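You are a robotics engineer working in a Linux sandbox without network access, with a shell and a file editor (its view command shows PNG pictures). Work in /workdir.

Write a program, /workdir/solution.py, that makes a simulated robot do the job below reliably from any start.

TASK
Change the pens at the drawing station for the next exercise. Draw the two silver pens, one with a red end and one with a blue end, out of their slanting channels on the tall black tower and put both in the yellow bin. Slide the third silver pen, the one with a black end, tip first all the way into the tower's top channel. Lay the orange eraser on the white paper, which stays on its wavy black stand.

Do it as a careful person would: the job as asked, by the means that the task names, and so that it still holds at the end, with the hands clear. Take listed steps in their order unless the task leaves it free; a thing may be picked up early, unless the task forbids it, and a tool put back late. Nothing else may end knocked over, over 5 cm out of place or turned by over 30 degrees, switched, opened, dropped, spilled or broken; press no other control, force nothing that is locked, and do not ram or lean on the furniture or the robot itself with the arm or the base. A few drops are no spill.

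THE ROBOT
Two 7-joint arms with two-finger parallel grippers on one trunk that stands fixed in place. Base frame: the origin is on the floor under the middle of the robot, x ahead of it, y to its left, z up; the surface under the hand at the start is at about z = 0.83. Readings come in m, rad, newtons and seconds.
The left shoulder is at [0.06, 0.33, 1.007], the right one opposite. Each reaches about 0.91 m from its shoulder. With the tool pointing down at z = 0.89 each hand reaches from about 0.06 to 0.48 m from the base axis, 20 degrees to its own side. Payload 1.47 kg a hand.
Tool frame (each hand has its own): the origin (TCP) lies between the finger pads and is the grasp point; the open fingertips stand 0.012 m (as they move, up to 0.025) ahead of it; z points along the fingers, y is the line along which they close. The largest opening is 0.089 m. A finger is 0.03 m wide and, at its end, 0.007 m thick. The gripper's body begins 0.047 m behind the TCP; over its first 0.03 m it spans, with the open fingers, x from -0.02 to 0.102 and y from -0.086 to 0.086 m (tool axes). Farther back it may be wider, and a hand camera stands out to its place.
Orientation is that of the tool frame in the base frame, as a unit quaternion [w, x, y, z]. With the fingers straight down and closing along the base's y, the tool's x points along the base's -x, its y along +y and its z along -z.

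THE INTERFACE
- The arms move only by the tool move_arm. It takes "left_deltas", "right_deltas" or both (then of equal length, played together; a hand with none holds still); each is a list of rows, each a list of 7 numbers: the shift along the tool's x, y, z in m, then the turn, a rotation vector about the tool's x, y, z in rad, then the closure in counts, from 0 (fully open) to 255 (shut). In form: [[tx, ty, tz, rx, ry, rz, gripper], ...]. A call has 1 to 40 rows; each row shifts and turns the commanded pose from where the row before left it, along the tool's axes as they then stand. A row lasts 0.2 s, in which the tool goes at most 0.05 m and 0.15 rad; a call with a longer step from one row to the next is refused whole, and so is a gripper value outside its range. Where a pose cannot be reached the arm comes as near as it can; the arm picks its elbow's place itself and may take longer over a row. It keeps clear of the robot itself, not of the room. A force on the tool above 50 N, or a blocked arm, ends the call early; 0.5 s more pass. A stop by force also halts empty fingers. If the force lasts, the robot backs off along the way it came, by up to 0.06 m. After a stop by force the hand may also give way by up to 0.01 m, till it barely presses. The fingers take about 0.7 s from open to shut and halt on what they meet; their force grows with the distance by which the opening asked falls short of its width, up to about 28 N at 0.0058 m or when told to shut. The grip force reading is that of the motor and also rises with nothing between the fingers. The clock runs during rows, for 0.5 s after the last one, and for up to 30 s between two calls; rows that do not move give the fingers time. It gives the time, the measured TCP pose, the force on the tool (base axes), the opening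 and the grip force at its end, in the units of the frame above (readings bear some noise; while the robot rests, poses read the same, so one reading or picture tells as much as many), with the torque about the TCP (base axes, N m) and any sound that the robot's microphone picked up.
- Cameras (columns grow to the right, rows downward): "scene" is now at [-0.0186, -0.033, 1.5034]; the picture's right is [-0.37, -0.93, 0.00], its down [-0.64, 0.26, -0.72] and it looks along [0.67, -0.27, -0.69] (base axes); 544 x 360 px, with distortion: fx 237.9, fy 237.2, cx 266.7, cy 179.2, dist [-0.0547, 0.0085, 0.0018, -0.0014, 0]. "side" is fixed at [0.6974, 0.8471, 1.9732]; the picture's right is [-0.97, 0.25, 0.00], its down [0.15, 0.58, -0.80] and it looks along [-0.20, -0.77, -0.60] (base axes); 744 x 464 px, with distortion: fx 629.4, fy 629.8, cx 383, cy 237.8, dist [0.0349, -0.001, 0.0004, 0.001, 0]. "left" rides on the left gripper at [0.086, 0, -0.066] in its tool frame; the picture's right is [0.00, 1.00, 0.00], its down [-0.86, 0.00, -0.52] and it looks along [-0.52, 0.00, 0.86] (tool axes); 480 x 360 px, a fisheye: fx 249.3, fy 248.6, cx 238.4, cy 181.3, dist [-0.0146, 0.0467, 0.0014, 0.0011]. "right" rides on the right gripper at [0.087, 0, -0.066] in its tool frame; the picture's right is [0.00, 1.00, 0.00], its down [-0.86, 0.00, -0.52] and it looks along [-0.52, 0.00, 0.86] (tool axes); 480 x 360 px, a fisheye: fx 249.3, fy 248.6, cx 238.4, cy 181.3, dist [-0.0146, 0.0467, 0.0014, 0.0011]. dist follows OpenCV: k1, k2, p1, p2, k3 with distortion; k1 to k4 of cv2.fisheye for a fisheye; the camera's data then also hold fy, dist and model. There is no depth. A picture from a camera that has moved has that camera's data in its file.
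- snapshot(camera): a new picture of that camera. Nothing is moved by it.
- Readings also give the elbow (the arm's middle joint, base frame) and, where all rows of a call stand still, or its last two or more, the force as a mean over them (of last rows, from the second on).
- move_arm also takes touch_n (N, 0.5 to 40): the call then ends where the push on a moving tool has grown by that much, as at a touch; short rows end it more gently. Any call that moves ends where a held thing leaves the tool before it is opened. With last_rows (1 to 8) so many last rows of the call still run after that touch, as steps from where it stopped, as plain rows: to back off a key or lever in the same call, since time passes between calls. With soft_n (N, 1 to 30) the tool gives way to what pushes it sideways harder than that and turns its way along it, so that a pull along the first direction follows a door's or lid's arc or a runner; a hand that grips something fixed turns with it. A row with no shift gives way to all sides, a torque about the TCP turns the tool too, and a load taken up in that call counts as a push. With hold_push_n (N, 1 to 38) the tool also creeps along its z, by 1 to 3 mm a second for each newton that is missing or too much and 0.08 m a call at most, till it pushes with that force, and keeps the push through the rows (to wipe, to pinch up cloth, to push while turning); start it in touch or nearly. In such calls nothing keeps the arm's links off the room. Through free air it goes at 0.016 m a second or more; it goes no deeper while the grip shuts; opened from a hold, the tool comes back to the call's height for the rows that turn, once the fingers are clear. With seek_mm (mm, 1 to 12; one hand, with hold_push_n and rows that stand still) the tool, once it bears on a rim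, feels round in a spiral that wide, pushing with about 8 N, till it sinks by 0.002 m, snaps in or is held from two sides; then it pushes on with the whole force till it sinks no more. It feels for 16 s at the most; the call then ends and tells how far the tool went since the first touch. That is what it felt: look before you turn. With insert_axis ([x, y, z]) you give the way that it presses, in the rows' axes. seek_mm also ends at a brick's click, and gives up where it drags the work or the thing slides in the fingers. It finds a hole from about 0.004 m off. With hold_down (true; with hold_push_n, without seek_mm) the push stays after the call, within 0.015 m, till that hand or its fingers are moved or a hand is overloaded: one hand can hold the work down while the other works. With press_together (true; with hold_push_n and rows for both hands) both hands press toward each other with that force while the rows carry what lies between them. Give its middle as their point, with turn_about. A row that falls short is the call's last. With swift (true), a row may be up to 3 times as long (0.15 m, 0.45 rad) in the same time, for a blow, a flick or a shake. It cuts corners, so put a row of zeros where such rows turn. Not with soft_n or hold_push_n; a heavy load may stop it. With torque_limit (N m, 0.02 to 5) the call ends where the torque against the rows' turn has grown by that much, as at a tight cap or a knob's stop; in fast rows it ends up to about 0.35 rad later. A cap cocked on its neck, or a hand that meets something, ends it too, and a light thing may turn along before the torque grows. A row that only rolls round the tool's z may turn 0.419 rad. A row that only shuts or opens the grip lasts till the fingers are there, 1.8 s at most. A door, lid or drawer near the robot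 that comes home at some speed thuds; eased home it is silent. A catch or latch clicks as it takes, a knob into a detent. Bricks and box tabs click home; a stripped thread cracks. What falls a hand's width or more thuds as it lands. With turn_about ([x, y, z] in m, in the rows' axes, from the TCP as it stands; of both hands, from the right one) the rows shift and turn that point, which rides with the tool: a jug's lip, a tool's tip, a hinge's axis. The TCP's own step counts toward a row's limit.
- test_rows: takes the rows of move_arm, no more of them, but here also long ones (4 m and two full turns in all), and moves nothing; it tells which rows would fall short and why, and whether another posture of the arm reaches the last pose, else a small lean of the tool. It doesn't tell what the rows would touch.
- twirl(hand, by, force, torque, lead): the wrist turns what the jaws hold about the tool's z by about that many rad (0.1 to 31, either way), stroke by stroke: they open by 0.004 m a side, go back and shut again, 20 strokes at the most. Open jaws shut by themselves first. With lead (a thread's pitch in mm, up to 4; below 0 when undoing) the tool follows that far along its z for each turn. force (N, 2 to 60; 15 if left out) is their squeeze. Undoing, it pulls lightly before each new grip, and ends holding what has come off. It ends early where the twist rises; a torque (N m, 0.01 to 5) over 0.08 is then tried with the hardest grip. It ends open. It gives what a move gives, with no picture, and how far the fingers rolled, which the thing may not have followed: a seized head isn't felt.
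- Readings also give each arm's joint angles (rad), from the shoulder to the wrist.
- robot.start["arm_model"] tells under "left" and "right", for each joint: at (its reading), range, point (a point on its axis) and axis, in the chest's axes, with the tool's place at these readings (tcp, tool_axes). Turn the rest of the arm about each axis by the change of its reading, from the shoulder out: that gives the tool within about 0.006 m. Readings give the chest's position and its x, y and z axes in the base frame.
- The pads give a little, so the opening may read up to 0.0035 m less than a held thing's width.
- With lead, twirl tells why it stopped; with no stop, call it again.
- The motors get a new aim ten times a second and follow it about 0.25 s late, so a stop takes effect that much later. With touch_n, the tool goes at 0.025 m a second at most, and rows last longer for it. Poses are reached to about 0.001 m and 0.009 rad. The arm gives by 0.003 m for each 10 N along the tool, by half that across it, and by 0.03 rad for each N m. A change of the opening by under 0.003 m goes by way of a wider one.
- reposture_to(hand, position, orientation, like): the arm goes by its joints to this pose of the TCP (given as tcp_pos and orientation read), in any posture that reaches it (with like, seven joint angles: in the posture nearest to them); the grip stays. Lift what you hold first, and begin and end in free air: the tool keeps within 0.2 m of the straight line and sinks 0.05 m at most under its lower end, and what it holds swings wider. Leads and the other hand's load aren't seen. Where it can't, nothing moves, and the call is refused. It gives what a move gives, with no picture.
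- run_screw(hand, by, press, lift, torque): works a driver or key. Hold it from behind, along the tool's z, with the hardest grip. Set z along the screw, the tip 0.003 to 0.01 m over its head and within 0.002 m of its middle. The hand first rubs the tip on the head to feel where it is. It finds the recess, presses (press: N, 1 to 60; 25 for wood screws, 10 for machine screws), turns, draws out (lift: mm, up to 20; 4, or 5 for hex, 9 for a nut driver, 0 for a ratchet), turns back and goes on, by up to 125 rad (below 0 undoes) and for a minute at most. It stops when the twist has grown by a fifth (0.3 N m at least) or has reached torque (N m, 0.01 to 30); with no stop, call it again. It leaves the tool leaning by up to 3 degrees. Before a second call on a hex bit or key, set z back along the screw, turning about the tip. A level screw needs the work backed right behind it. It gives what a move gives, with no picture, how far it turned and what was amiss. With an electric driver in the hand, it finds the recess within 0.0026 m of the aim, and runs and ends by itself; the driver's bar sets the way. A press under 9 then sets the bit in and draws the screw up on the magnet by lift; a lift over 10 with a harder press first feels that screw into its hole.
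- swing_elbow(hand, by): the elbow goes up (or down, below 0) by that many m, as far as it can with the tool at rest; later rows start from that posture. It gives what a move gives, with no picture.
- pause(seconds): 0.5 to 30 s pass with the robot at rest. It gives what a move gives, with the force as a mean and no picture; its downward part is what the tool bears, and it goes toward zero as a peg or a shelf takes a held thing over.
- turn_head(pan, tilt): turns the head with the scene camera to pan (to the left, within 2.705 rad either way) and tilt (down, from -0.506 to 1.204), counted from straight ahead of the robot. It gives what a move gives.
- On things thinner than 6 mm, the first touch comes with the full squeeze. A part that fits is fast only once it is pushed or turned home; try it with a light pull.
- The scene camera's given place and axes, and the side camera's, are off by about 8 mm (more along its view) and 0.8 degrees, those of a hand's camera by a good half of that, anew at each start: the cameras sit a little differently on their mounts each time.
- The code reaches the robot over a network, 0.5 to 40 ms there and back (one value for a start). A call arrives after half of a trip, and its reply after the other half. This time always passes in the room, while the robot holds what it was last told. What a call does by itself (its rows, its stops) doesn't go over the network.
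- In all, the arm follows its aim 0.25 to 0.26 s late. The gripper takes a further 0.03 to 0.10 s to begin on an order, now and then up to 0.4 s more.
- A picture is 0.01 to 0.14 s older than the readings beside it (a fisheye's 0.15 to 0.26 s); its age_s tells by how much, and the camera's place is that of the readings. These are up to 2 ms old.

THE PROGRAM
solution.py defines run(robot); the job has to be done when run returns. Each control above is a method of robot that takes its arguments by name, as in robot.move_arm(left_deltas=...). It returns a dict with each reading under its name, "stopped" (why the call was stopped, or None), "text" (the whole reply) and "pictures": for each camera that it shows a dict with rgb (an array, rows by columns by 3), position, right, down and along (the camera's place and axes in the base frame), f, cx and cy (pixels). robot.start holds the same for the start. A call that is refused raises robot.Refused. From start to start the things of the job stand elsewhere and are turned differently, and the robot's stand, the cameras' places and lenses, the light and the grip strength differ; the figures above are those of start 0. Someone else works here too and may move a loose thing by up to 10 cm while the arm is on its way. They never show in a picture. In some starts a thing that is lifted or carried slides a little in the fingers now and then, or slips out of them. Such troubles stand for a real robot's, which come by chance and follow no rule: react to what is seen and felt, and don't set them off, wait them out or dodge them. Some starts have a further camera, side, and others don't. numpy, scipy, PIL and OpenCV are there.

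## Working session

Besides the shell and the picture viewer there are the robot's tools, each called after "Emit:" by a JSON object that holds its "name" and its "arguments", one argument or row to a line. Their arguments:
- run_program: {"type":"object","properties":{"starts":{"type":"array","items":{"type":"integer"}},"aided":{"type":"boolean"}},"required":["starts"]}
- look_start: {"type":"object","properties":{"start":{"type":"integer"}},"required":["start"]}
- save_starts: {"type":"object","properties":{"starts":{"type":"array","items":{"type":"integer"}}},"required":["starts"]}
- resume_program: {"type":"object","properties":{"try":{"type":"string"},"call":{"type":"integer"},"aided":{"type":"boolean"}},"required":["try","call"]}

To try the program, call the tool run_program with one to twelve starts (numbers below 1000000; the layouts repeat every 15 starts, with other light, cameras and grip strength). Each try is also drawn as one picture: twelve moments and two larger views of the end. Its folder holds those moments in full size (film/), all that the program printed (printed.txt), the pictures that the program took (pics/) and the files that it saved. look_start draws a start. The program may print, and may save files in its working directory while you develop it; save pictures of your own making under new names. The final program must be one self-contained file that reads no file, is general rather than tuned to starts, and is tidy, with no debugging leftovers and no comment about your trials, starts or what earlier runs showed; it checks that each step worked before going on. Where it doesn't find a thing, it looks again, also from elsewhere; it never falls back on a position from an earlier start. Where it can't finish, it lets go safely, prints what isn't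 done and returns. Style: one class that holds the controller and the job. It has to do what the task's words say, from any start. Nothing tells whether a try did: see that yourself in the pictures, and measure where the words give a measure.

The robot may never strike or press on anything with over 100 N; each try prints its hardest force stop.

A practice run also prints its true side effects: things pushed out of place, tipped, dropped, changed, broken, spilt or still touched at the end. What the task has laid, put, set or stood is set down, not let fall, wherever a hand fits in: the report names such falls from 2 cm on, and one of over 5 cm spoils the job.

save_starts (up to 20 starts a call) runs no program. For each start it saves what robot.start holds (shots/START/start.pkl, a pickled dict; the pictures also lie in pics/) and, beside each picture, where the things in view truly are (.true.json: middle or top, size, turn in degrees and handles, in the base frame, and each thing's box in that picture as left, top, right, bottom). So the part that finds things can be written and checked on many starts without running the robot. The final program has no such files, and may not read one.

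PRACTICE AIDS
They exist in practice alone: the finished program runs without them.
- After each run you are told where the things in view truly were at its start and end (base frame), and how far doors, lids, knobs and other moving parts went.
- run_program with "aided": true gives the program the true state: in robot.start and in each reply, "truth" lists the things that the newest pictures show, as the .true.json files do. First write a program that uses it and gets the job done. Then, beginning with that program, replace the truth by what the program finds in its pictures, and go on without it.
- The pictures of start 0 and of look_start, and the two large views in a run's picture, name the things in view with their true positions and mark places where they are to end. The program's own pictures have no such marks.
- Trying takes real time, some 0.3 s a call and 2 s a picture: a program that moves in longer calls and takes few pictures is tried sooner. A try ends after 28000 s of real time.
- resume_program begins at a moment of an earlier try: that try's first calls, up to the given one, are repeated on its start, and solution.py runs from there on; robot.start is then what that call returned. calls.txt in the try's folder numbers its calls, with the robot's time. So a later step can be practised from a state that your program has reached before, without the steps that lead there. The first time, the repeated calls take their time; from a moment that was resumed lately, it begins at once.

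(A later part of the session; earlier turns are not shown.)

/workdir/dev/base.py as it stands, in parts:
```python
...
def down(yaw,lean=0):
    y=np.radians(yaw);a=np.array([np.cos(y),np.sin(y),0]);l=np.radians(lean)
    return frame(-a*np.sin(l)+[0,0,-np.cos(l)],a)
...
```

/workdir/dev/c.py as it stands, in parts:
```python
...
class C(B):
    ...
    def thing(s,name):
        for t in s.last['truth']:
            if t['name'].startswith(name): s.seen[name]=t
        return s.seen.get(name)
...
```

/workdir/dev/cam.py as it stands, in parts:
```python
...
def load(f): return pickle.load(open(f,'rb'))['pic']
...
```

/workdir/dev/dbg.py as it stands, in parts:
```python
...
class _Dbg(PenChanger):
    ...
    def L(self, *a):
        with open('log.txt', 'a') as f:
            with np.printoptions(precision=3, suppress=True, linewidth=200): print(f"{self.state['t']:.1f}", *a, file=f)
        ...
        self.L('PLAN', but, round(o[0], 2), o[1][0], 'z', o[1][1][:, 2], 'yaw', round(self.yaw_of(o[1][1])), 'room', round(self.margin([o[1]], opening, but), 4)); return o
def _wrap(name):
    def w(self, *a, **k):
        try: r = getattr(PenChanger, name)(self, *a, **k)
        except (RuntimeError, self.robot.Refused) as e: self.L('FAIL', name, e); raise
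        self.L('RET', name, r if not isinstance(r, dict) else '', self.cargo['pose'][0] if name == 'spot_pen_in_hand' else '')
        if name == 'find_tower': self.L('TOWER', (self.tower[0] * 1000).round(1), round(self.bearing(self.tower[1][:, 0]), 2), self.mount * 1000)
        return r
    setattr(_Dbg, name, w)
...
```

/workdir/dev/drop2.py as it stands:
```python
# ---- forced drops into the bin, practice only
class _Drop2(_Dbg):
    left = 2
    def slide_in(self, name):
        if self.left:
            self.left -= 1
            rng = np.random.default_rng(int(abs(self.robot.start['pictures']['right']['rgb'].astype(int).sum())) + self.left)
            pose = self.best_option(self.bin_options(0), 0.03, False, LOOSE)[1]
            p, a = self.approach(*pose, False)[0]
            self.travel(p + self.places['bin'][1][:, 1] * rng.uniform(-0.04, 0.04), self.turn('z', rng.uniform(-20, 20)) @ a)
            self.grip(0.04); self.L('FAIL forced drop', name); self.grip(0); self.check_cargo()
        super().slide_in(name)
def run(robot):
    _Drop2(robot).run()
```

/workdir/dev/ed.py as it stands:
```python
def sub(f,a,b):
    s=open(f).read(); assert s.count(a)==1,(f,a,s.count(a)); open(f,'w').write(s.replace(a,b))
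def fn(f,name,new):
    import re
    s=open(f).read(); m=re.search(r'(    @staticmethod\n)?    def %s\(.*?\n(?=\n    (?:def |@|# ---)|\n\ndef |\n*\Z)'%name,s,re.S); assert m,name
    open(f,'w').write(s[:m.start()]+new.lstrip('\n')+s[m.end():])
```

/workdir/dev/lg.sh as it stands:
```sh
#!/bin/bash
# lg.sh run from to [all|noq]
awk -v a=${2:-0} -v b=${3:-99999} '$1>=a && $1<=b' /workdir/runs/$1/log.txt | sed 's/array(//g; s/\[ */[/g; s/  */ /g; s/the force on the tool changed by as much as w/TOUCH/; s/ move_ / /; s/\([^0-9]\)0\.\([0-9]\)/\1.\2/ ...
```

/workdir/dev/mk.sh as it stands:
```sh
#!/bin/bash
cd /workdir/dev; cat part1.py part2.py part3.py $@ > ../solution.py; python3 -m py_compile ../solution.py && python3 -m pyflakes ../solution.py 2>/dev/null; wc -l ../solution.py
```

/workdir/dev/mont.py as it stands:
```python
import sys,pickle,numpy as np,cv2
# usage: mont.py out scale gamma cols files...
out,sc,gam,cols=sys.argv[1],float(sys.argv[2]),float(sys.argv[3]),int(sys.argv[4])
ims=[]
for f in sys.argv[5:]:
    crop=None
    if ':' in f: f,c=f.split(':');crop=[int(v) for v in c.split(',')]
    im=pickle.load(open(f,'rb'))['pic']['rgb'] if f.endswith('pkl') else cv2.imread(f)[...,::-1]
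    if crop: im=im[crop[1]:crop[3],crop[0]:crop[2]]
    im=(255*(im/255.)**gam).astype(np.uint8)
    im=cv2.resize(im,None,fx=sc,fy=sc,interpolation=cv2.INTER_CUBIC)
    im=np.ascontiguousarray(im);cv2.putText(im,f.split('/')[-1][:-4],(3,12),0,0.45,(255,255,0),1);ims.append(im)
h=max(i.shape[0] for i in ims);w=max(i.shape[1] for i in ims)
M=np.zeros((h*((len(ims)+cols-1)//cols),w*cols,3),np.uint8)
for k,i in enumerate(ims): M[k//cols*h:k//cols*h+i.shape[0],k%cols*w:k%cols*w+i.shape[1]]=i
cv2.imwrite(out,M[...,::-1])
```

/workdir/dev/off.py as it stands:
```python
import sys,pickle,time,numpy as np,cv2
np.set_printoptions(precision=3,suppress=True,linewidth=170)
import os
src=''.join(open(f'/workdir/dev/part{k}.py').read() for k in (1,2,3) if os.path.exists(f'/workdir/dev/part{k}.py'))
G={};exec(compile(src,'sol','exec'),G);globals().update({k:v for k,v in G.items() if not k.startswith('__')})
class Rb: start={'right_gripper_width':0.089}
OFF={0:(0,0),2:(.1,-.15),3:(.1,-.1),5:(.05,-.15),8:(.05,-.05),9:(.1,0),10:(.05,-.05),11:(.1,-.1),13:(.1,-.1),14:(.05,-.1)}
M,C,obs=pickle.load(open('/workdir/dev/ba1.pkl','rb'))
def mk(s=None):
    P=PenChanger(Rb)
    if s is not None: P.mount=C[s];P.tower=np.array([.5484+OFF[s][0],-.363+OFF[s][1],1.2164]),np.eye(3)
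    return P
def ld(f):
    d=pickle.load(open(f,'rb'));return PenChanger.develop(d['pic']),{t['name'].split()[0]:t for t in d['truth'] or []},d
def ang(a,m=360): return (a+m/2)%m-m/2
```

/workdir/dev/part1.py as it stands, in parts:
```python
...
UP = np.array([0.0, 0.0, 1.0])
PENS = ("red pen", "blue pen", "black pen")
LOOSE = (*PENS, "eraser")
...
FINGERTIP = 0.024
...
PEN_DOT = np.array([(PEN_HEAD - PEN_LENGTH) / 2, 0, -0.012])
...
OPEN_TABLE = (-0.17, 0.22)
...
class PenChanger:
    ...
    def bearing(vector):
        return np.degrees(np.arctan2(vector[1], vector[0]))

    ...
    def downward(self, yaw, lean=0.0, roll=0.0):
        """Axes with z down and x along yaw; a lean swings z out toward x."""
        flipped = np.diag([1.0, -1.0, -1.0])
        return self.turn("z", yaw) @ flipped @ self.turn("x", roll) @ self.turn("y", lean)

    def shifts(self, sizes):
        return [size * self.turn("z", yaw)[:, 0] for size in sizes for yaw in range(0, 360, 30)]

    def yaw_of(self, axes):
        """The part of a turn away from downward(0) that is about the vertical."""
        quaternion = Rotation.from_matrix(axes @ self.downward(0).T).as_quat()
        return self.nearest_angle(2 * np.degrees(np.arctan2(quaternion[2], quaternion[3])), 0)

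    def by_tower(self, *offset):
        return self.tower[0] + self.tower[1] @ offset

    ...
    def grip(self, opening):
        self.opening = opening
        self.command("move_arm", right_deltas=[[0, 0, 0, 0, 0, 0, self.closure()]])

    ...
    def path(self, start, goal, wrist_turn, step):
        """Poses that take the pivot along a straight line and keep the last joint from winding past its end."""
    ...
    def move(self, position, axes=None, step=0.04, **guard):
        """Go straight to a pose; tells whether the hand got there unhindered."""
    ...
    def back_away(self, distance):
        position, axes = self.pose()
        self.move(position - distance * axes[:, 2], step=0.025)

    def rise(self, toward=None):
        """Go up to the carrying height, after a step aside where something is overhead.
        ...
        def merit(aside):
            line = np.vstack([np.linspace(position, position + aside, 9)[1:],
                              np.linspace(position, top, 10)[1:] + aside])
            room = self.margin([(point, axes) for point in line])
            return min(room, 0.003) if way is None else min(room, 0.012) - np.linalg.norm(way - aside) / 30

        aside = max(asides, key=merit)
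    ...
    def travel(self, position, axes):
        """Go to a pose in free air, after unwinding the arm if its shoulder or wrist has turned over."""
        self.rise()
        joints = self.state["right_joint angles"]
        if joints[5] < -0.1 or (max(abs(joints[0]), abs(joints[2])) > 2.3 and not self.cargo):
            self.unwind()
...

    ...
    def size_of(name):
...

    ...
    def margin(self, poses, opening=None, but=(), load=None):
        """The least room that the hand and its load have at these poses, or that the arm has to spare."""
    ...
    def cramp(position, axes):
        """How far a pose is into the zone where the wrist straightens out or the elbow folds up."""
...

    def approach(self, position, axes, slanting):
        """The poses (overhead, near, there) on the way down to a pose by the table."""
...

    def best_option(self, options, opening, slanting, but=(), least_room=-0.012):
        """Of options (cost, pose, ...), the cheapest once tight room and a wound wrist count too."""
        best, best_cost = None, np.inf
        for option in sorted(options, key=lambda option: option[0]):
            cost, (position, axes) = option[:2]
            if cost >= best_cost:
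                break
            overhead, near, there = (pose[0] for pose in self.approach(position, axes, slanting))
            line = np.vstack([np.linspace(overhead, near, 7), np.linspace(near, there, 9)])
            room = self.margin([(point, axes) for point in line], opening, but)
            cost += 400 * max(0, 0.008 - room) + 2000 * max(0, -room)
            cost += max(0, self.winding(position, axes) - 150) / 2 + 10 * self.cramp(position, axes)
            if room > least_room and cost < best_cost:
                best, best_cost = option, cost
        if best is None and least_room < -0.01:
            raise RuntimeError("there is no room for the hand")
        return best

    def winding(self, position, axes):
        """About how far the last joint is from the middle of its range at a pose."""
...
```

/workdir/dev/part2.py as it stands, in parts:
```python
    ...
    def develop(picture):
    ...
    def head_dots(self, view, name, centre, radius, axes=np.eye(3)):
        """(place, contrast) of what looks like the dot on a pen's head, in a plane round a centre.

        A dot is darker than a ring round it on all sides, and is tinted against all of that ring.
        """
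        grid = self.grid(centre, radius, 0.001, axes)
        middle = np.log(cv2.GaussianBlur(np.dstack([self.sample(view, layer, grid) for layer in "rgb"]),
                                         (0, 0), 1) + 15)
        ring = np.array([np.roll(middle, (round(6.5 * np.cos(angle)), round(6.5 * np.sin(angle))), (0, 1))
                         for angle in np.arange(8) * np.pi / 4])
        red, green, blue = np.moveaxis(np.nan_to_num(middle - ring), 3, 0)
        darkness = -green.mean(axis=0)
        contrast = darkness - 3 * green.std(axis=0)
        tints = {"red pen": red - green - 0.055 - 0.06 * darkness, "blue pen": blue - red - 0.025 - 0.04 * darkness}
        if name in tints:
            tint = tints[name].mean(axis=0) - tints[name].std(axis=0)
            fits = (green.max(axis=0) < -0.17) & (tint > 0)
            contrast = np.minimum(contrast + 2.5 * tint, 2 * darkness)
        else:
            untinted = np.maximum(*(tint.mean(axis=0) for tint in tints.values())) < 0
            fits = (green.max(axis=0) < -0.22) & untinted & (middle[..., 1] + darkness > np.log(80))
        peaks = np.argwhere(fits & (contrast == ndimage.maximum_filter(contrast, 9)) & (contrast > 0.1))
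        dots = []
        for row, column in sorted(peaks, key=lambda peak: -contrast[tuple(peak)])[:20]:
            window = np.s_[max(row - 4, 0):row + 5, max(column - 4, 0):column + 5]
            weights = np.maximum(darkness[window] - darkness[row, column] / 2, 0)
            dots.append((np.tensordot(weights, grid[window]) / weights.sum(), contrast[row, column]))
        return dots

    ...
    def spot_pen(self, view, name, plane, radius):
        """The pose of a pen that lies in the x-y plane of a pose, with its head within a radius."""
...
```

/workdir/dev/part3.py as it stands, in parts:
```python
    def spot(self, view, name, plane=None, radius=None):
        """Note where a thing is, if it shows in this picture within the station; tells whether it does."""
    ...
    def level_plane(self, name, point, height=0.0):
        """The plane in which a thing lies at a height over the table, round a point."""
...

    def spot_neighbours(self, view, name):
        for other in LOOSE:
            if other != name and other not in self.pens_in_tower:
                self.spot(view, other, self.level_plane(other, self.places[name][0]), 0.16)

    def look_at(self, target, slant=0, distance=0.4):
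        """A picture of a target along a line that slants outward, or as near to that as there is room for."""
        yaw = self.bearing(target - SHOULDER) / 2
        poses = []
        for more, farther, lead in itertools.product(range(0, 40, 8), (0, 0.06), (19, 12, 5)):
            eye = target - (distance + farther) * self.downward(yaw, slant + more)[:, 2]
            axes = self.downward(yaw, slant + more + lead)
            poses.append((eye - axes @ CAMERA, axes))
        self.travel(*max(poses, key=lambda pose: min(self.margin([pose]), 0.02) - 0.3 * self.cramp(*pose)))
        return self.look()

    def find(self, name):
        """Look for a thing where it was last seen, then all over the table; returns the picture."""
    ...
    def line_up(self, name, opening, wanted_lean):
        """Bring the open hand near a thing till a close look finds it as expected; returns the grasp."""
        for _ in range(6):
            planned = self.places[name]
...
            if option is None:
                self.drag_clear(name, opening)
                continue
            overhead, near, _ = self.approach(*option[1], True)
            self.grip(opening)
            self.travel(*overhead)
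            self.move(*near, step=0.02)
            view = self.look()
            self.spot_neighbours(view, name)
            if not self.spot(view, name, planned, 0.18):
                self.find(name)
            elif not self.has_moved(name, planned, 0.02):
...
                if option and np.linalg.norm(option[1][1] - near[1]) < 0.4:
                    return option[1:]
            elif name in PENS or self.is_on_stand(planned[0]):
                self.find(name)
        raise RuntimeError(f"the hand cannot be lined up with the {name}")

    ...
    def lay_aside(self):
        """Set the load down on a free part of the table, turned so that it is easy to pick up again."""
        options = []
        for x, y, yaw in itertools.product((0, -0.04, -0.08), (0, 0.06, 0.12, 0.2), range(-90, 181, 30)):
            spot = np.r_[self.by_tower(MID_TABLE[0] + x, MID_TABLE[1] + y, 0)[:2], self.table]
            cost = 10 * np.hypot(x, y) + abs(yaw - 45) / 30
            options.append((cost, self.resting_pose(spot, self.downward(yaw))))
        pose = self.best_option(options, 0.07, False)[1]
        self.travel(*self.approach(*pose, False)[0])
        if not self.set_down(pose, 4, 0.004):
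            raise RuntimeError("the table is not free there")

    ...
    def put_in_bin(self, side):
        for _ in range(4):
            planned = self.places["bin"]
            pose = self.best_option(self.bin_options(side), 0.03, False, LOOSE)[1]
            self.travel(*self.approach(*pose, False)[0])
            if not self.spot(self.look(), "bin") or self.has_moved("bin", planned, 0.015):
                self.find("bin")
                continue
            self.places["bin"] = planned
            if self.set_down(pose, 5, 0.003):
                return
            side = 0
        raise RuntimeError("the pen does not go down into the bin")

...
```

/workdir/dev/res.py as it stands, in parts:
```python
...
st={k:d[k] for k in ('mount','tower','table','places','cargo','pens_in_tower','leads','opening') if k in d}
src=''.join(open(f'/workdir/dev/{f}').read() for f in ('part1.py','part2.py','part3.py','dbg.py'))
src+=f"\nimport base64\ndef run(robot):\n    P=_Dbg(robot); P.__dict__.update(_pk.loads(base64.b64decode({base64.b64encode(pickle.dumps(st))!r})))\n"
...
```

```bash
cd /workdir; dev/lg.sh 022_start27 237 270 noq | cut -c1-150; dev/lg.sh 022_start27 1000 1034 noq | grep -v False | cut -c1-150; dev/lg.sh 022_start25 407 420 | cut -c1-150; python3 dev/mont.py /tmp/m.png 1.0 0.8 3 runs/022_start27/v030.pkl runs/022_start27/v031.pkl runs/022_start27/v103.pkl $(dev/lg.sh 022_start25 407 420 | grep -o "v[0-9]* line_up" | head -1 | cut -c1-4 | sed 's#.*#runs/022_start25/&.pkl#') runs/022_start25/v030.pkl runs/022_start25/v031.pkl
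```

```text
237.2 LOOK v030 confirm 
237.2 SPOT black pen ([.574, -.519, .839]), -88) ([.573, -.52, .843], 2.0, 89)
237.2 SPOT3 black pen ([.574, -.519, .839]), -89, 0) ([.573, -.52, .843], 2.0, 89)
237.2 PLAN none
237.2 PLAN ['black pen'] 36.79 [.565 -.443 .875] z [.497 -.287 -.819] yaw 60 room -.001
244.9 line_up>drag_clear>grip [.514 -.462 1.062] F [.5, -.7, -.6] w .0 
245.8 drag_clear>travel>rise [.514 -.462 1.08 ] F [.6, -.2, -.2] w .0 
249.3 travel>go_round>reach [.512 -.413 1.081] F [-.7, -.7, .2] w .0 
251.0 pick_up>line_up>drag_clear [.511 -.413 .972] F [.0, .3, .0] w .0 
255.9 pick_up>line_up>drag_clear [.567 -.447 .884] F [-.9, -.5, -.8] w .0 
256.8 pick_up>line_up>drag_clear [.567 -.447 .883] F [.4, -.6, .1] w .0 stopped in row 1 (right hand): the force on t 
259.7 pick_up>line_up>drag_clear [.532 -.387 .883] F [1.9, -2.5, 3.9] w .0 
260.9 pick_up>line_up>drag_clear [.524 -.382 .909] F [-.3, .0, .4] w .0 
262.4 look_at>travel>rise [.523 -.282 .909] F [.1, -.7, 1.0] w .0 
264.1 look_at>travel>rise [.525 -.281 1.081] F [.0, -.3, -.4] w .0 
267.6 travel>go_round>reach [.428 -.445 1.061] F [.2, -.1, -.1] w .0 
268.4 go_round>reach>raise_elbow swing [.428 -.445 1.061] F [.1, -.3, .0] w .0 
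269.5 LOOK v031 find 
269.5 SPOT black pen ([.561, -.392, .839]), -82) ([.56, -.394, .843], 9.0, 89)
1001.5 pick_up>line_up>grip [.512 -.369 1.062] F [1.4, -.6, -.5] w .0308 
1002.3 line_up>travel>rise [.512 -.368 1.081] F [-.6, .8, -1.0] w .0308 
1007.3 travel>go_round>reach [.547 -.308 1.08 ] F [-.3, -.7, -.9] w .0308 
1009.2 load_pen>pick_up>line_up [.546 -.306 .954] F [.5, .8, -.4] w .0308 
1010.2 LOOK v103 line_up 
1010.2 SPOT red pen ([.507, -.376, .839]), -82) ([.507, -.39, .843], -172.0, 89)
1010.2 SPOT blue pen ([.466, -.383, .839]), -78) ([.465, -.397, .843], -167.0, 89)
1010.2 SPOT black pen ([.538, -.371, .839]), -78) ([.541, -.385, .843], 13.0, 89)
1010.2 PLAN none
1010.2 PLAN none
1010.2 PLAN ['black pen'] 34.53 [.523 -.3 .875] z [0. 0. -1.] yaw 90 room .0099
1016.6 line_up>drag_clear>grip [.546 -.307 .955] F [-.4, 1.1, .6] w .0029 
1018.2 drag_clear>travel>rise [.547 -.305 1.081] F [.3, -.4, -6.0] w .0029 
1021.1 travel>go_round>reach [.524 -.302 1.081] F [.5, .3, -4.3] w .0029 
1022.6 pick_up>line_up>drag_clear [.524 -.303 .995] F [.2, 1.1, -.3] w .0028 
1025.0 pick_up>line_up>drag_clear [.524 -.303 .958] F [-.5, -.1, -2.5] w .0028 stopped in row 2 (right hand): the force on t 
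1026.3 pick_up>line_up>drag_clear [.525 -.303 .988] F [.6, -.6, -4.6] w .0033 
1027.8 look_at>travel>rise [.524 -.302 1.079] F [.2, .1, -5.6] w .0033 
1031.4 travel>go_round>reach [.392 -.314 1.062] F [-1.1, .6, -5.4] w .0033 
1032.5 go_round>reach>raise_elbow swing [.392 -.314 1.062] F [.0, .2, -5.7] w .0033 
1033.5 LOOK v104 find 
407.7 LOOK v057 confirm 
407.7 SPOT black pen ([.467, -.474, .839]), -86) ([.467, -.476, .843], 4.0, 89)
407.7 SPOT3 black pen ([.467, -.475, .839]), -86, 0) ([.467, -.476, .843], 4.0, 89)
407.7 SPOT red pen ([.426, -.463, .839]), 98) ([.426, -.462, .843], 9.0, 89)
407.7 SPOT blue pen ([.513, -.464, .839]), 92) ([.513, -.463, .843], 2.0, 89)
407.7 SPOT eraser False ([.354, -.301, .836], -159.0, 0)
407.7 RET drag_clear None 
407.7 PLAN ['black pen'] 2.4 [.468 -.433 .859] z [-.173 -.012 -.985] yaw -86 room .0076
416.6 LOOK v058 line_up 
416.6 SPOT red pen ([.425, -.464, .839]), 98) ([.426, -.462, .843], 9.0, 89)
416.6 SPOT blue pen ([.465, -.475, .839]), -86) ([.513, -.463, .843], 2.0, 89)
416.6 SPOT eraser False ([.354, -.301, .836], -159.0, 0)
416.6 SPOT black pen False ([.467, -.476, .843], 4.0, 89)
```

View /tmp/m.png

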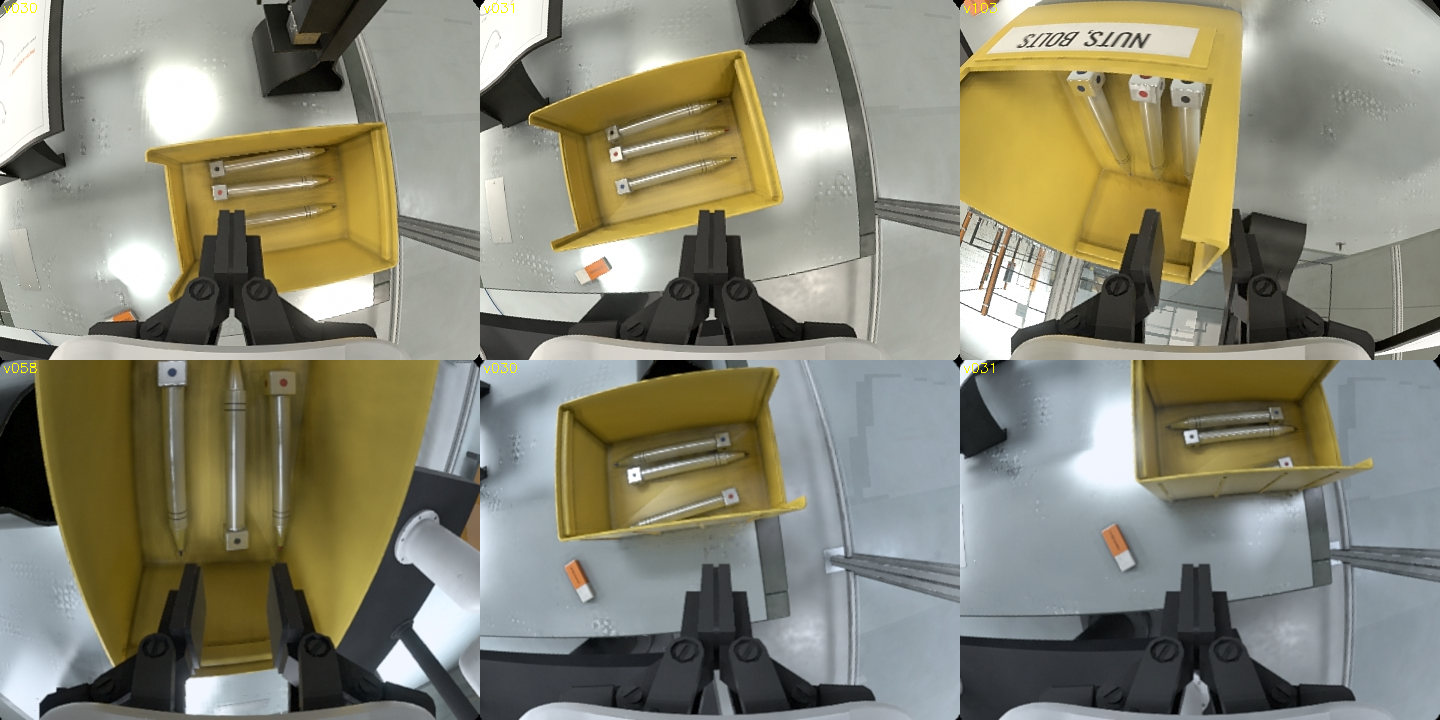

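```bash
cd /workdir/dev; cat > ot15.py <<'E'
from off import *
d=pickle.load(open('/workdir/runs/022_start27/v030.pkl','rb'));P=mk();P.tower,P.table,P.mount,P.places=d['tower'],d['table'],d['mount'],d['places']
name='black pen';P.places[name]=np.array([.574,-.519,.839]),P.downward(-89)
print({k:(v[0],round(P.bearing(v[1][:,0]))) for k,v in P.places.items()},P.tower[0])
centre,axes=P.places[name];point=centre+axes@PEN_DOT
for yaw in (-90,90):
  for roll in (0,12,20,28,35,-12,-20,-28,-35):
    hand=P.downward(yaw,0,roll);position = point - hand @ (0, -0.007 * np.sign(hand[2, 1].round(3)), FINGERTIP)
    o,n,t=(p[0] for p in P.approach(position,hand,True))
    print(yaw,roll,hand[:,2],[round(P.margin([(q,hand) for q in np.linspace(a,b,8)],0.001,[name]),4) for a,b in ((o,n),(n,t),(t,t))],round(P.cramp(position,hand),3),[round(P.margin([(position+[-s,0,0],hand)],0.001,LOOSE),4) for s in (.015,.025,.035)])
E
python3 ot15.py
```

```text
{'paper': (array([ 0.72 , -0.164,  0.97 ]), 5), 'eraser': (array([ 0.362, -0.259,  0.836]), 112), 'bin': (array([ 0.517, -0.508,  0.83 ]), 90), 'red pen': (array([ 0.539, -0.518,  0.839]), -90), 'blue pen': (array([ 0.498, -0.517,  0.839]), -90), 'black pen': (array([ 0.574, -0.519,  0.839]), -89)} [ 0.649 -0.514  1.217]
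-90 0 [ 0.  0. -1.] [np.float64(0.0095), np.float64(-0.0203), np.float64(-0.0203)] 0 [np.float64(-0.0148), np.float64(-0.0072), np.float64(0.0028)]
-90 12 [ 0.208  0.    -0.978] [np.float64(0.0235), np.float64(-0.0133), np.float64(-0.0133)] 0 [np.float64(-0.0048), np.float64(0.0052), np.float64(0.0152)]
-90 20 [ 0.342  0.    -0.94 ] [np.float64(0.0379), np.float64(-0.0064), np.float64(-0.0064)] 0.051 [np.float64(0.0086), np.float64(0.0111), np.float64(0.0021)]
-90 28 [ 0.469  0.    -0.883] [np.float64(0.0395), np.float64(0.0009), np.float64(0.0009)] 0.107 [np.float64(0.0021), np.float64(-0.0075), np.float64(-0.0166)]
-90 35 [ 0.574  0.    -0.819] [np.float64(0.0201), np.float64(-0.0038), np.float64(0.0003)] 0.151 [np.float64(-0.0127), np.float64(-0.0227), np.float64(-0.0326)]
-90 -12 [-0.208 -0.    -0.978] [np.float64(-0.0105), np.float64(-0.0304), np.float64(-0.0304)] 0 [np.float64(-0.0186), np.float64(-0.0139), np.float64(-0.01)]
-90 -20 [-0.342 -0.    -0.94 ] [np.float64(-0.0203), np.float64(-0.0229), np.float64(-0.0229)] 0 [np.float64(-0.0318), np.float64(-0.0218), np.float64(-0.0191)]
-90 -28 [-0.469 -0.    -0.883] [np.float64(-0.0626), np.float64(-0.0273), np.float64(-0.0106)] 0 [np.float64(-0.0249), np.float64(-0.0296), np.float64(-0.0244)]
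-90 -35 [-0.574 -0.    -0.819] [np.float64(-0.0987), np.float64(-0.0571), np.float64(-0.0139)] 0 [np.float64(-0.0142), np.float64(-0.0242), np.float64(-0.0298)]
90 0 [ 0.  0. -1.] [np.float64(0.0095), np.float64(-0.0114), np.float64(-0.0114)] 0 [np.float64(-0.0148), np.float64(-0.0072), np.float64(0.0028)]
90 12 [-0.208  0.    -0.978] [np.float64(-0.0105), np.float64(-0.0262), np.float64(-0.0262)] 0 [np.float64(-0.0127), np.float64(-0.0139), np.float64(-0.01)]
90 20 [-0.342  0.    -0.94 ] [np.float64(-0.0188), np.float64(-0.0136), np.float64(-0.0136)] 0 [np.float64(-0.0254), np.float64(-0.0161), np.float64(-0.0191)]
90 28 [-0.469  0.    -0.883] [np.float64(-0.0626), np.float64(-0.0199), np.float64(-0.0106)] 0 [np.float64(-0.0149), np.float64(-0.0249), np.float64(-0.0191)]
90 35 [-0.574  0.    -0.819] [np.float64(-0.0987), np.float64(-0.0571), np.float64(-0.0139)] 0 [np.float64(-0.0106), np.float64(-0.0137), np.float64(-0.0237)]
90 -12 [ 0.208 -0.    -0.978] [np.float64(0.0235), np.float64(-0.0133), np.float64(-0.0133)] 0 [np.float64(-0.0048), np.float64(0.0052), np.float64(0.0152)]
90 -20 [ 0.342 -0.    -0.94 ] [np.float64(0.0379), np.float64(-0.0064), np.float64(-0.0064)] 0.051 [np.float64(0.0086), np.float64(0.0111), np.float64(0.0021)]
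90 -28 [ 0.469 -0.    -0.883] [np.float64(0.0395), np.float64(0.0009), np.float64(0.0009)] 0.107 [np.float64(0.0021), np.float64(-0.0075), np.float64(-0.0166)]
90 -35 [ 0.574 -0.    -0.819] [np.float64(0.0201), np.float64(-0.0038), np.float64(0.0003)] 0.151 [np.float64(-0.0127), np.float64(-0.0227), np.float64(-0.0326)]
```

```bash
cd /workdir/dev; python3 - <<'E'
from ed import *
fn('part3.py','drag_clear','''
    def pressing_pose(self, point, yaw, roll):
        """The pose in which the lowest edge of the shut fingers is at a point."""
        hand = self.downward(yaw, 0, roll)
        return point - hand @ (0, -0.007 * np.sign(hand[2, 1].round(3)), FINGERTIP), hand

    def plan_drag(self, name, opening):
        """The hand's poses at both ends of a stroke that draws a thing to where it can be gripped."""
        centre, axes = self.places[name]
        top = -self.size_of(name)[2] / 2
        if name == "eraser":
            contacts = [(abs(x) * 150, (x, 0, top)) for x in (0, 0.012, -0.012)]
        else:
            contacts = [(0, PEN_DOT)] + [(2, (x, 0, top)) for x in (0, 0.04, -0.04)]
        options = []
        for (cost, contact), turn, roll, side in itertools.product(contacts, range(0, 360, 30),
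                                                                   (0, 16, 26, 36, 48, 60), (1, -1)):
            press = centre + axes @ contact, self.bearing(axes[:, 0]) + turn, side * roll
            pose = self.pressing_pose(*press)
            options.append((cost + roll / 15 + 40 * press[0][2] + self.winding(*pose) / 180, pose, press))
        _, start, (point, yaw, roll) = self.best_option(options, 0.001, True, [name], -0.005)
        grasps = [option[1] for option in sorted(self.grasps(name, opening, 0), key=lambda option: option[0])[:36]]
        strokes = []
        for shift in self.shifts((0.015, 0.035, 0.07)):
            # Loose things may be pushed along, so the room to them counts for less.
            fixed, every = (max(self.margin([(position + shift, hand)], opening, but) for position, hand in grasps)
                            for but in (LOOSE, [name]))
            astray = np.linalg.norm((centre + shift - self.by_tower(*OPEN_TABLE, 0))[:2])
            for share in (1, 0.3):
                position, hand = end = self.pressing_pose(point + shift, yaw, share * roll)
                load = {"name": name, "pose": ((centre + shift - position) @ hand, hand.T @ axes)}
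                way = self.path(start, end, 0, 0.012) + self.path(end, self.approach(*end, True)[1], 0, 0.03)
                room = min(self.margin(way, 0.001, LOOSE), self.margin([end], 0.001, LOOSE, load))
                merit = 50 * min(room, 0) + 2 * min(fixed, 0.004) + min(every, 0.008) - 0.1 * astray
                strokes.append((merit, end))
        return start, max(strokes, key=lambda stroke: stroke[0])[1]

    def drag_clear(self, name, opening):
        """Press the shut fingers on a thing that cannot be gripped and draw it toward free room."""
        self.rise()
        (position, hand), (goal, last_hand) = self.plan_drag(name, opening)
        overhead, near, _ = self.approach(position + 0.008 * UP, hand, True)
        self.grip(0)
        self.travel(*overhead)
        self.move(*near, step=0.02)
        if self.move(position + 0.008 * UP, hand, touch_n=5):
            self.move(position - 0.012 * UP, hand, touch_n=3)
            self.move(goal + self.pose()[0] - position, last_hand, step=0.006,
                      hold_push_n=4, insert_axis=(-hand[2]).tolist())
        self.move(self.pose()[0] + 0.01 * UP, step=0.01)
        self.back_away(0.1)
        self.find("bin")
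        self.spot_neighbours(self.find(name), name)
''')
fn('part3.py','spot_neighbours','''
    def spot_neighbours(self, view, name):
        centre = self.places[name][0]
        for other in LOOSE:
            if other != name and other not in self.pens_in_tower:
                self.spot(view, other, self.level_plane(other, centre), 0.16)
                if other in self.places and np.linalg.norm((self.places[other][0] - centre)[:2]) < 0.008:
                    del self.places[other]

    def spot_again(self, view, name):
        """Note where a thing shows in a close look; a pen that has stayed put needs no test of its colour."""
        centre, axes = self.places[name]
        place = name in PENS and self.spot_pen(view, None, (centre + PEN_DOT[0] * axes[:, 0], axes), 0.018)
        if place:
            self.places[name] = place
        return bool(place) or self.spot(view, name, (centre, axes), 0.18)
''')
sub('part3.py','if not self.spot(view, name, planned, 0.18):','if not self.spot_again(view, name):')
sub('part2.py','''        if name in tints:
            tint = tints[name].mean(axis=0) - tints[name].std(axis=0)
            fits = (green.max(axis=0) < -0.17) & (tint > 0)
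            contrast = np.minimum(contrast + 2.5 * tint, 2 * darkness)
        else:
            untinted = np.maximum(*(tint.mean(axis=0) for tint in tints.values())) < 0
            fits = (green.max(axis=0) < -0.22) & untinted & (middle[..., 1] + darkness > np.log(80))
''','''        fits = green.max(axis=0) < -0.17
        if name in tints:
            tint = tints[name].mean(axis=0) - tints[name].std(axis=0)
            fits &= tint > 0
            contrast = np.minimum(contrast + 2.5 * tint, 2 * darkness)
        elif name == "black pen":
            untinted = np.maximum(*(tint.mean(axis=0) for tint in tints.values())) < 0
            fits = (green.max(axis=0) < -0.22) & untinted & (middle[..., 1] + darkness > np.log(80))
''')
sub('part1.py','''            return min(room, 0.003) if way is None else min(room, 0.012) - np.linalg.norm(way - aside) / 30
''','''            if way is None:
                return min(room, 0.003)
            return 5 * min(room, 0) + min(room, 0.012) - np.linalg.norm(way - aside) / 30
''')
sub('part1.py','''        if best is None and least_room < -0.01:
            raise RuntimeError("there is no room for the hand")''','''        if best is None and least_room < -0.003:
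            raise RuntimeError("there is no room for the hand")''')
E
cat > ot15.py <<'E'
from off import *
for f,pl,yw in (('022_start27/v030',[.574,-.519,.839],-89),('022_start27/v030',[.56,-.519,.839],-89),('022_start27/v030',[.46,-.5,.839],89),('019_start23/v035',[.412,-.454,.839],175),('019_start27/v020',[.66,-.25,.839],5),('019_start27/v020',[.66,-.5,.839],35)):
    d=pickle.load(open(f'/workdir/runs/{f}.pkl','rb'));P=mk();P.tower,P.table,P.mount,P.places=d['tower'],d['table'],d['mount'],d['places']
    name='black pen';P.places[name]=np.array(pl),P.downward(yw);t=time.time()
    try: a,b=P.plan_drag(name,0.031)
    except RuntimeError as e: print(f,e);continue
    print(f,a[0],a[1][:,2],round(P.yaw_of(a[1])),b[0]-a[0],b[1][:,2],round(P.margin([a],0.001,[name]),4),round(P.margin([b],0.001,LOOSE),4),round(time.time()-t,1))
d=pickle.load(open('/workdir/runs/022_start25/v058.pkl','rb'));P=mk();P.tower,P.table,P.mount,P.places=d['tower'],d['table'],d['mount'],d['places']
v=P.develop(d['pic']);P.spot_neighbours(v,name);print(P.spot_again(v,name),{k:(v[0],round(P.bearing(v[1][:,0]))) for k,v in P.places.items()})
E
python3 ot15.py
```

```text
022_start27/v030 [ 0.569 -0.447  0.876] [ 0.438  0.008 -0.899] -89 [-0.027  0.     0.   ] [ 0.136  0.002 -0.991] 0.0003 0.0083 4.6
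022_start27/v030 [ 0.555 -0.447  0.876] [ 0.438  0.008 -0.899] -89 [-0.022  0.018  0.   ] [ 0.136  0.002 -0.991] 0.0076 0.0153 3.2
022_start27/v030 [ 0.468 -0.456  0.872] [-0.514 -0.285 -0.809] 119 [ 0.061 -0.005  0.001] [-0.164 -0.091 -0.982] -0.0032 -0.0031 4.4
019_start23/v035 [ 0.484 -0.46   0.875] [ 0.  0. -1.] 115 [0.015 0.    0.   ] [ 0.  0. -1.] 0.0003 0.0002 3.4
019_start27/v020 [ 0.584 -0.255  0.876] [ 0.397 -0.185 -0.899] -115 [-0.07  0.    0.  ] [ 0.397 -0.185 -0.899] 0.0151 0.03 3.1
019_start27/v020 [ 0.692 -0.473  0.873] [ 0.038 -0.437 -0.899] 5 [0.001 0.062 0.   ] [ 0.012 -0.135 -0.991] 0.0231 0.0094 3.3
True {'paper': (array([ 0.669, -0.064,  0.97 ]), 5), 'eraser': (array([ 0.376, -0.287,  0.836]), 90), 'bin': (array([ 0.477, -0.476,  0.83 ]), -90), 'red pen': (array([ 0.425, -0.464,  0.839]), 98), 'black pen': (array([ 0.466, -0.475,  0.839]), -86)}
```

```bash
cd /workdir/dev; python3 - <<'E'
from ed import *
fn('part1.py','best_option','''
    def rank(self, options, opening, slanting, but, least_room):
        """The options (cost, pose, ...) that there is room for, the cheapest first.

        Tight room, a wound wrist and a cramped arm add to the cost.
        """
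        ranked = []
        for cost, (position, axes), *rest in options:
            overhead, near, there = (pose[0] for pose in self.approach(position, axes, slanting))
            line = np.vstack([np.linspace(overhead, near, 7), np.linspace(near, there, 9)])
            room = self.margin([(point, axes) for point in line], opening, but)
            cost += 400 * max(0, 0.008 - room) + 2000 * max(0, -room)
            cost += max(0, self.winding(position, axes) - 150) / 2 + 10 * self.cramp(position, axes)
            if room > least_room:
                ranked.append((cost, (position, axes), *rest))
        return sorted(ranked, key=lambda option: option[0])

    def best_option(self, options, opening, but=()):
        """The best of some options for coming straight down."""
        ranked = self.rank(options, opening, False, but, -0.012)
        if not ranked:
            raise RuntimeError("there is no room for the hand")
        return ranked[0]
''')
fn('part3.py','plan_drag','''
    def presses(self, name):
        """Options (cost, hand pose, point, yaw, roll) to press the shut fingers on a thing."""
        centre, axes = self.places[name]
        top = -self.size_of(name)[2] / 2
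        if name == "eraser":
            contacts = [(abs(x) * 150, (x, 0, top)) for x in (0, 0.012, -0.012)]
        else:
            contacts = [(abs(y) * 150, PEN_DOT + (0, y, 0)) for y in (0, 0.005, -0.005)]
            contacts += [(2, (x, 0, top)) for x in (0, 0.04, -0.04)]
        rolls = (0, 16, -16, 26, -26, 36, -36, 48, -48, 60, -60)
        options = []
        for (cost, contact), turn, roll in itertools.product(contacts, range(0, 360, 30), rolls):
            point, yaw = centre + axes @ contact, self.bearing(axes[:, 0]) + turn
            pose = self.pressing_pose(point, yaw, roll)
            options.append((cost + abs(roll) / 15 + 40 * point[2] + self.winding(*pose) / 180, pose, point, yaw, roll))
        return options

    def plan_drag(self, name, opening):
        """The hand's poses at both ends of a stroke that draws a thing to where it can be gripped."""
        centre, axes = self.places[name]
        grasps = [option[1] for option in sorted(self.grasps(name, opening, 0), key=lambda option: option[0])[:36]]
        presses = self.rank(self.presses(name), 0.001, True, [name], -0.002)[:24]

        def merit(shift):
            """Loose things may be pushed along, so the room to them counts for less."""
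            fixed, every = (max(self.margin([(position + shift, hand)], opening, but) for position, hand in grasps)
                            for but in (LOOSE, [name]))
            astray = np.linalg.norm((centre + shift - self.by_tower(*OPEN_TABLE, 0))[:2])
            return 2 * min(fixed, 0.004) + min(every, 0.008) - 0.1 * astray

        for shift in sorted(self.shifts((0.015, 0.035, 0.07)), key=merit, reverse=True):
            for (_, start, point, yaw, roll), share in itertools.product(presses, (1, 0.3)):
                position, hand = end = self.pressing_pose(point + shift, yaw, share * roll)
                load = {"name": name, "pose": ((centre + shift - position) @ hand, hand.T @ axes)}
                way = self.path(start, end, 0, 0.012) + self.path(end, self.approach(*end, True)[1], 0, 0.03)
                if self.margin([end], 0.001, LOOSE, load) > -0.002 and self.margin(way, 0.001, LOOSE) > -0.002:
                    return start, end
        raise RuntimeError(f"there is no room to draw the {name} clear")
''')
sub('part3.py','''            option = self.best_option(self.grasps(name, opening, wanted_lean), opening, True, [name], 0)
            if option is None:
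                self.drag_clear(name, opening)
                continue
            overhead, near, _ = self.approach(*option[1], True)
''','''            options = self.rank(self.grasps(name, opening, wanted_lean), opening, True, [name], 0)
            if not options:
                self.drag_clear(name, opening)
                continue
            overhead, near, _ = self.approach(*options[0][1], True)
''')
sub('part3.py','''                option = self.best_option(self.grasps(name, opening, wanted_lean), opening, True, [name], -0.002)
                if option and np.linalg.norm(option[1][1] - near[1]) < 0.4:
                    return option[1:]
''','''                options = self.rank(self.grasps(name, opening, wanted_lean), opening, True, [name], -0.002)
                if options and np.linalg.norm(options[0][1][1] - near[1]) < 0.4:
                    return options[0][1:]
''')
s=open('part3.py').read()
s=s.replace('0.07, False)[1]','0.07)[1]').replace('0.03, False, ','0.03, ')
open('part3.py','w').write(s)
sub('drop2.py','0.03, False, LOOSE','0.03, LOOSE')
fn('dbg.py','best_option','''
    def rank(self, options, opening, slanting, but, least):
        r = super().rank(options, opening, slanting, but, least)
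        if not r: self.L('PLAN none'); return r
        o = r[0]; self.L('PLAN', len(r), round(o[0], 2), o[1][0], 'z', o[1][1][:, 2], 'yaw', round(self.yaw_of(o[1][1])), 'room', round(self.margin([o[1]], opening, but), 4)); return r
    def plan_drag(self, name, opening):
        a, b = super().plan_drag(name, opening); self.L('PLAN drag', a[0], a[1][:, 2], round(self.yaw_of(a[1])), b[0] - a[0], b[1][:, 2]); return a, b
''') if False else None
s=open('dbg.py').read();i=s.index('    def best_option');j=s.index('def _wrap')
s=s[:i]+'''    def rank(self, options, opening, slanting, but, least):
        r = super().rank(options, opening, slanting, but, least)
        if not r: self.L('PLAN none'); return r
        o = r[0]; self.L('PLAN', len(r), round(o[0], 2), o[1][0], 'z', o[1][1][:, 2], 'yaw', round(self.yaw_of(o[1][1])), 'room', round(self.margin([o[1]], opening, but), 4)); return r
    def plan_drag(self, name, opening):
        a, b = super().plan_drag(name, opening); self.L('PLAN drag', a[0], a[1][:, 2], round(self.yaw_of(a[1])), b[0] - a[0], b[1][:, 2]); return a, b
'''+s[j:]
open('dbg.py','w').write(s)
E
grep -n "best_option" part3.py; python3 ot15.py
```

```text
284:        pose = self.best_option(options, 0.07)[1]
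414:            pose = self.best_option(self.bin_options(side), 0.03, LOOSE)[1]
505:        lean = self.best_option(self.paper_options((0, 10, 20)), 0.03, ["paper"])[2]
509:        pose = self.best_option(options, 0.03, ["paper"])[1]
022_start27/v030 [ 0.564 -0.447  0.876] [ 0.438  0.008 -0.899] -89 [-0.027  0.     0.   ] [ 0.136  0.002 -0.991] 0.0053 0.0133 5.6
022_start27/v030 [ 0.554 -0.447  0.876] [ 0.276  0.005 -0.961] -89 [-0.056  0.035 -0.   ] [ 0.084  0.001 -0.996] 0.0058 -0.0019 5.1
022_start27/v030 there is no room to draw the black pen clear
019_start23/v035 [ 0.452 -0.453  0.873] [-0.038 -0.437 -0.899] -5 [-0.001  0.027  0.   ] [-0.012 -0.135 -0.991] 0.0074 0.0165 5.8
019_start27/v020 [ 0.584 -0.255  0.876] [ 0.397 -0.185 -0.899] -115 [-0.07  0.    0.  ] [ 0.397 -0.185 -0.899] 0.0151 0.03 4.6
019_start27/v020 [ 0.692 -0.473  0.873] [ 0.038 -0.437 -0.899] 5 [0.001 0.062 0.   ] [ 0.012 -0.135 -0.991] 0.0231 0.0094 5.2
True {'paper': (array([ 0.669, -0.064,  0.97 ]), 5), 'eraser': (array([ 0.376, -0.287,  0.836]), 90), 'bin': (array([ 0.477, -0.476,  0.83 ]), -90), 'red pen': (array([ 0.425, -0.464,  0.839]), 98), 'black pen': (array([ 0.466, -0.475,  0.839]), -86)}
```

```bash
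cd /workdir/dev; sed -i 's/left = 2/left = 1/' drop2.py; ./mk.sh dbg.py drop2.py
```

```text
1403 ../solution.py
```

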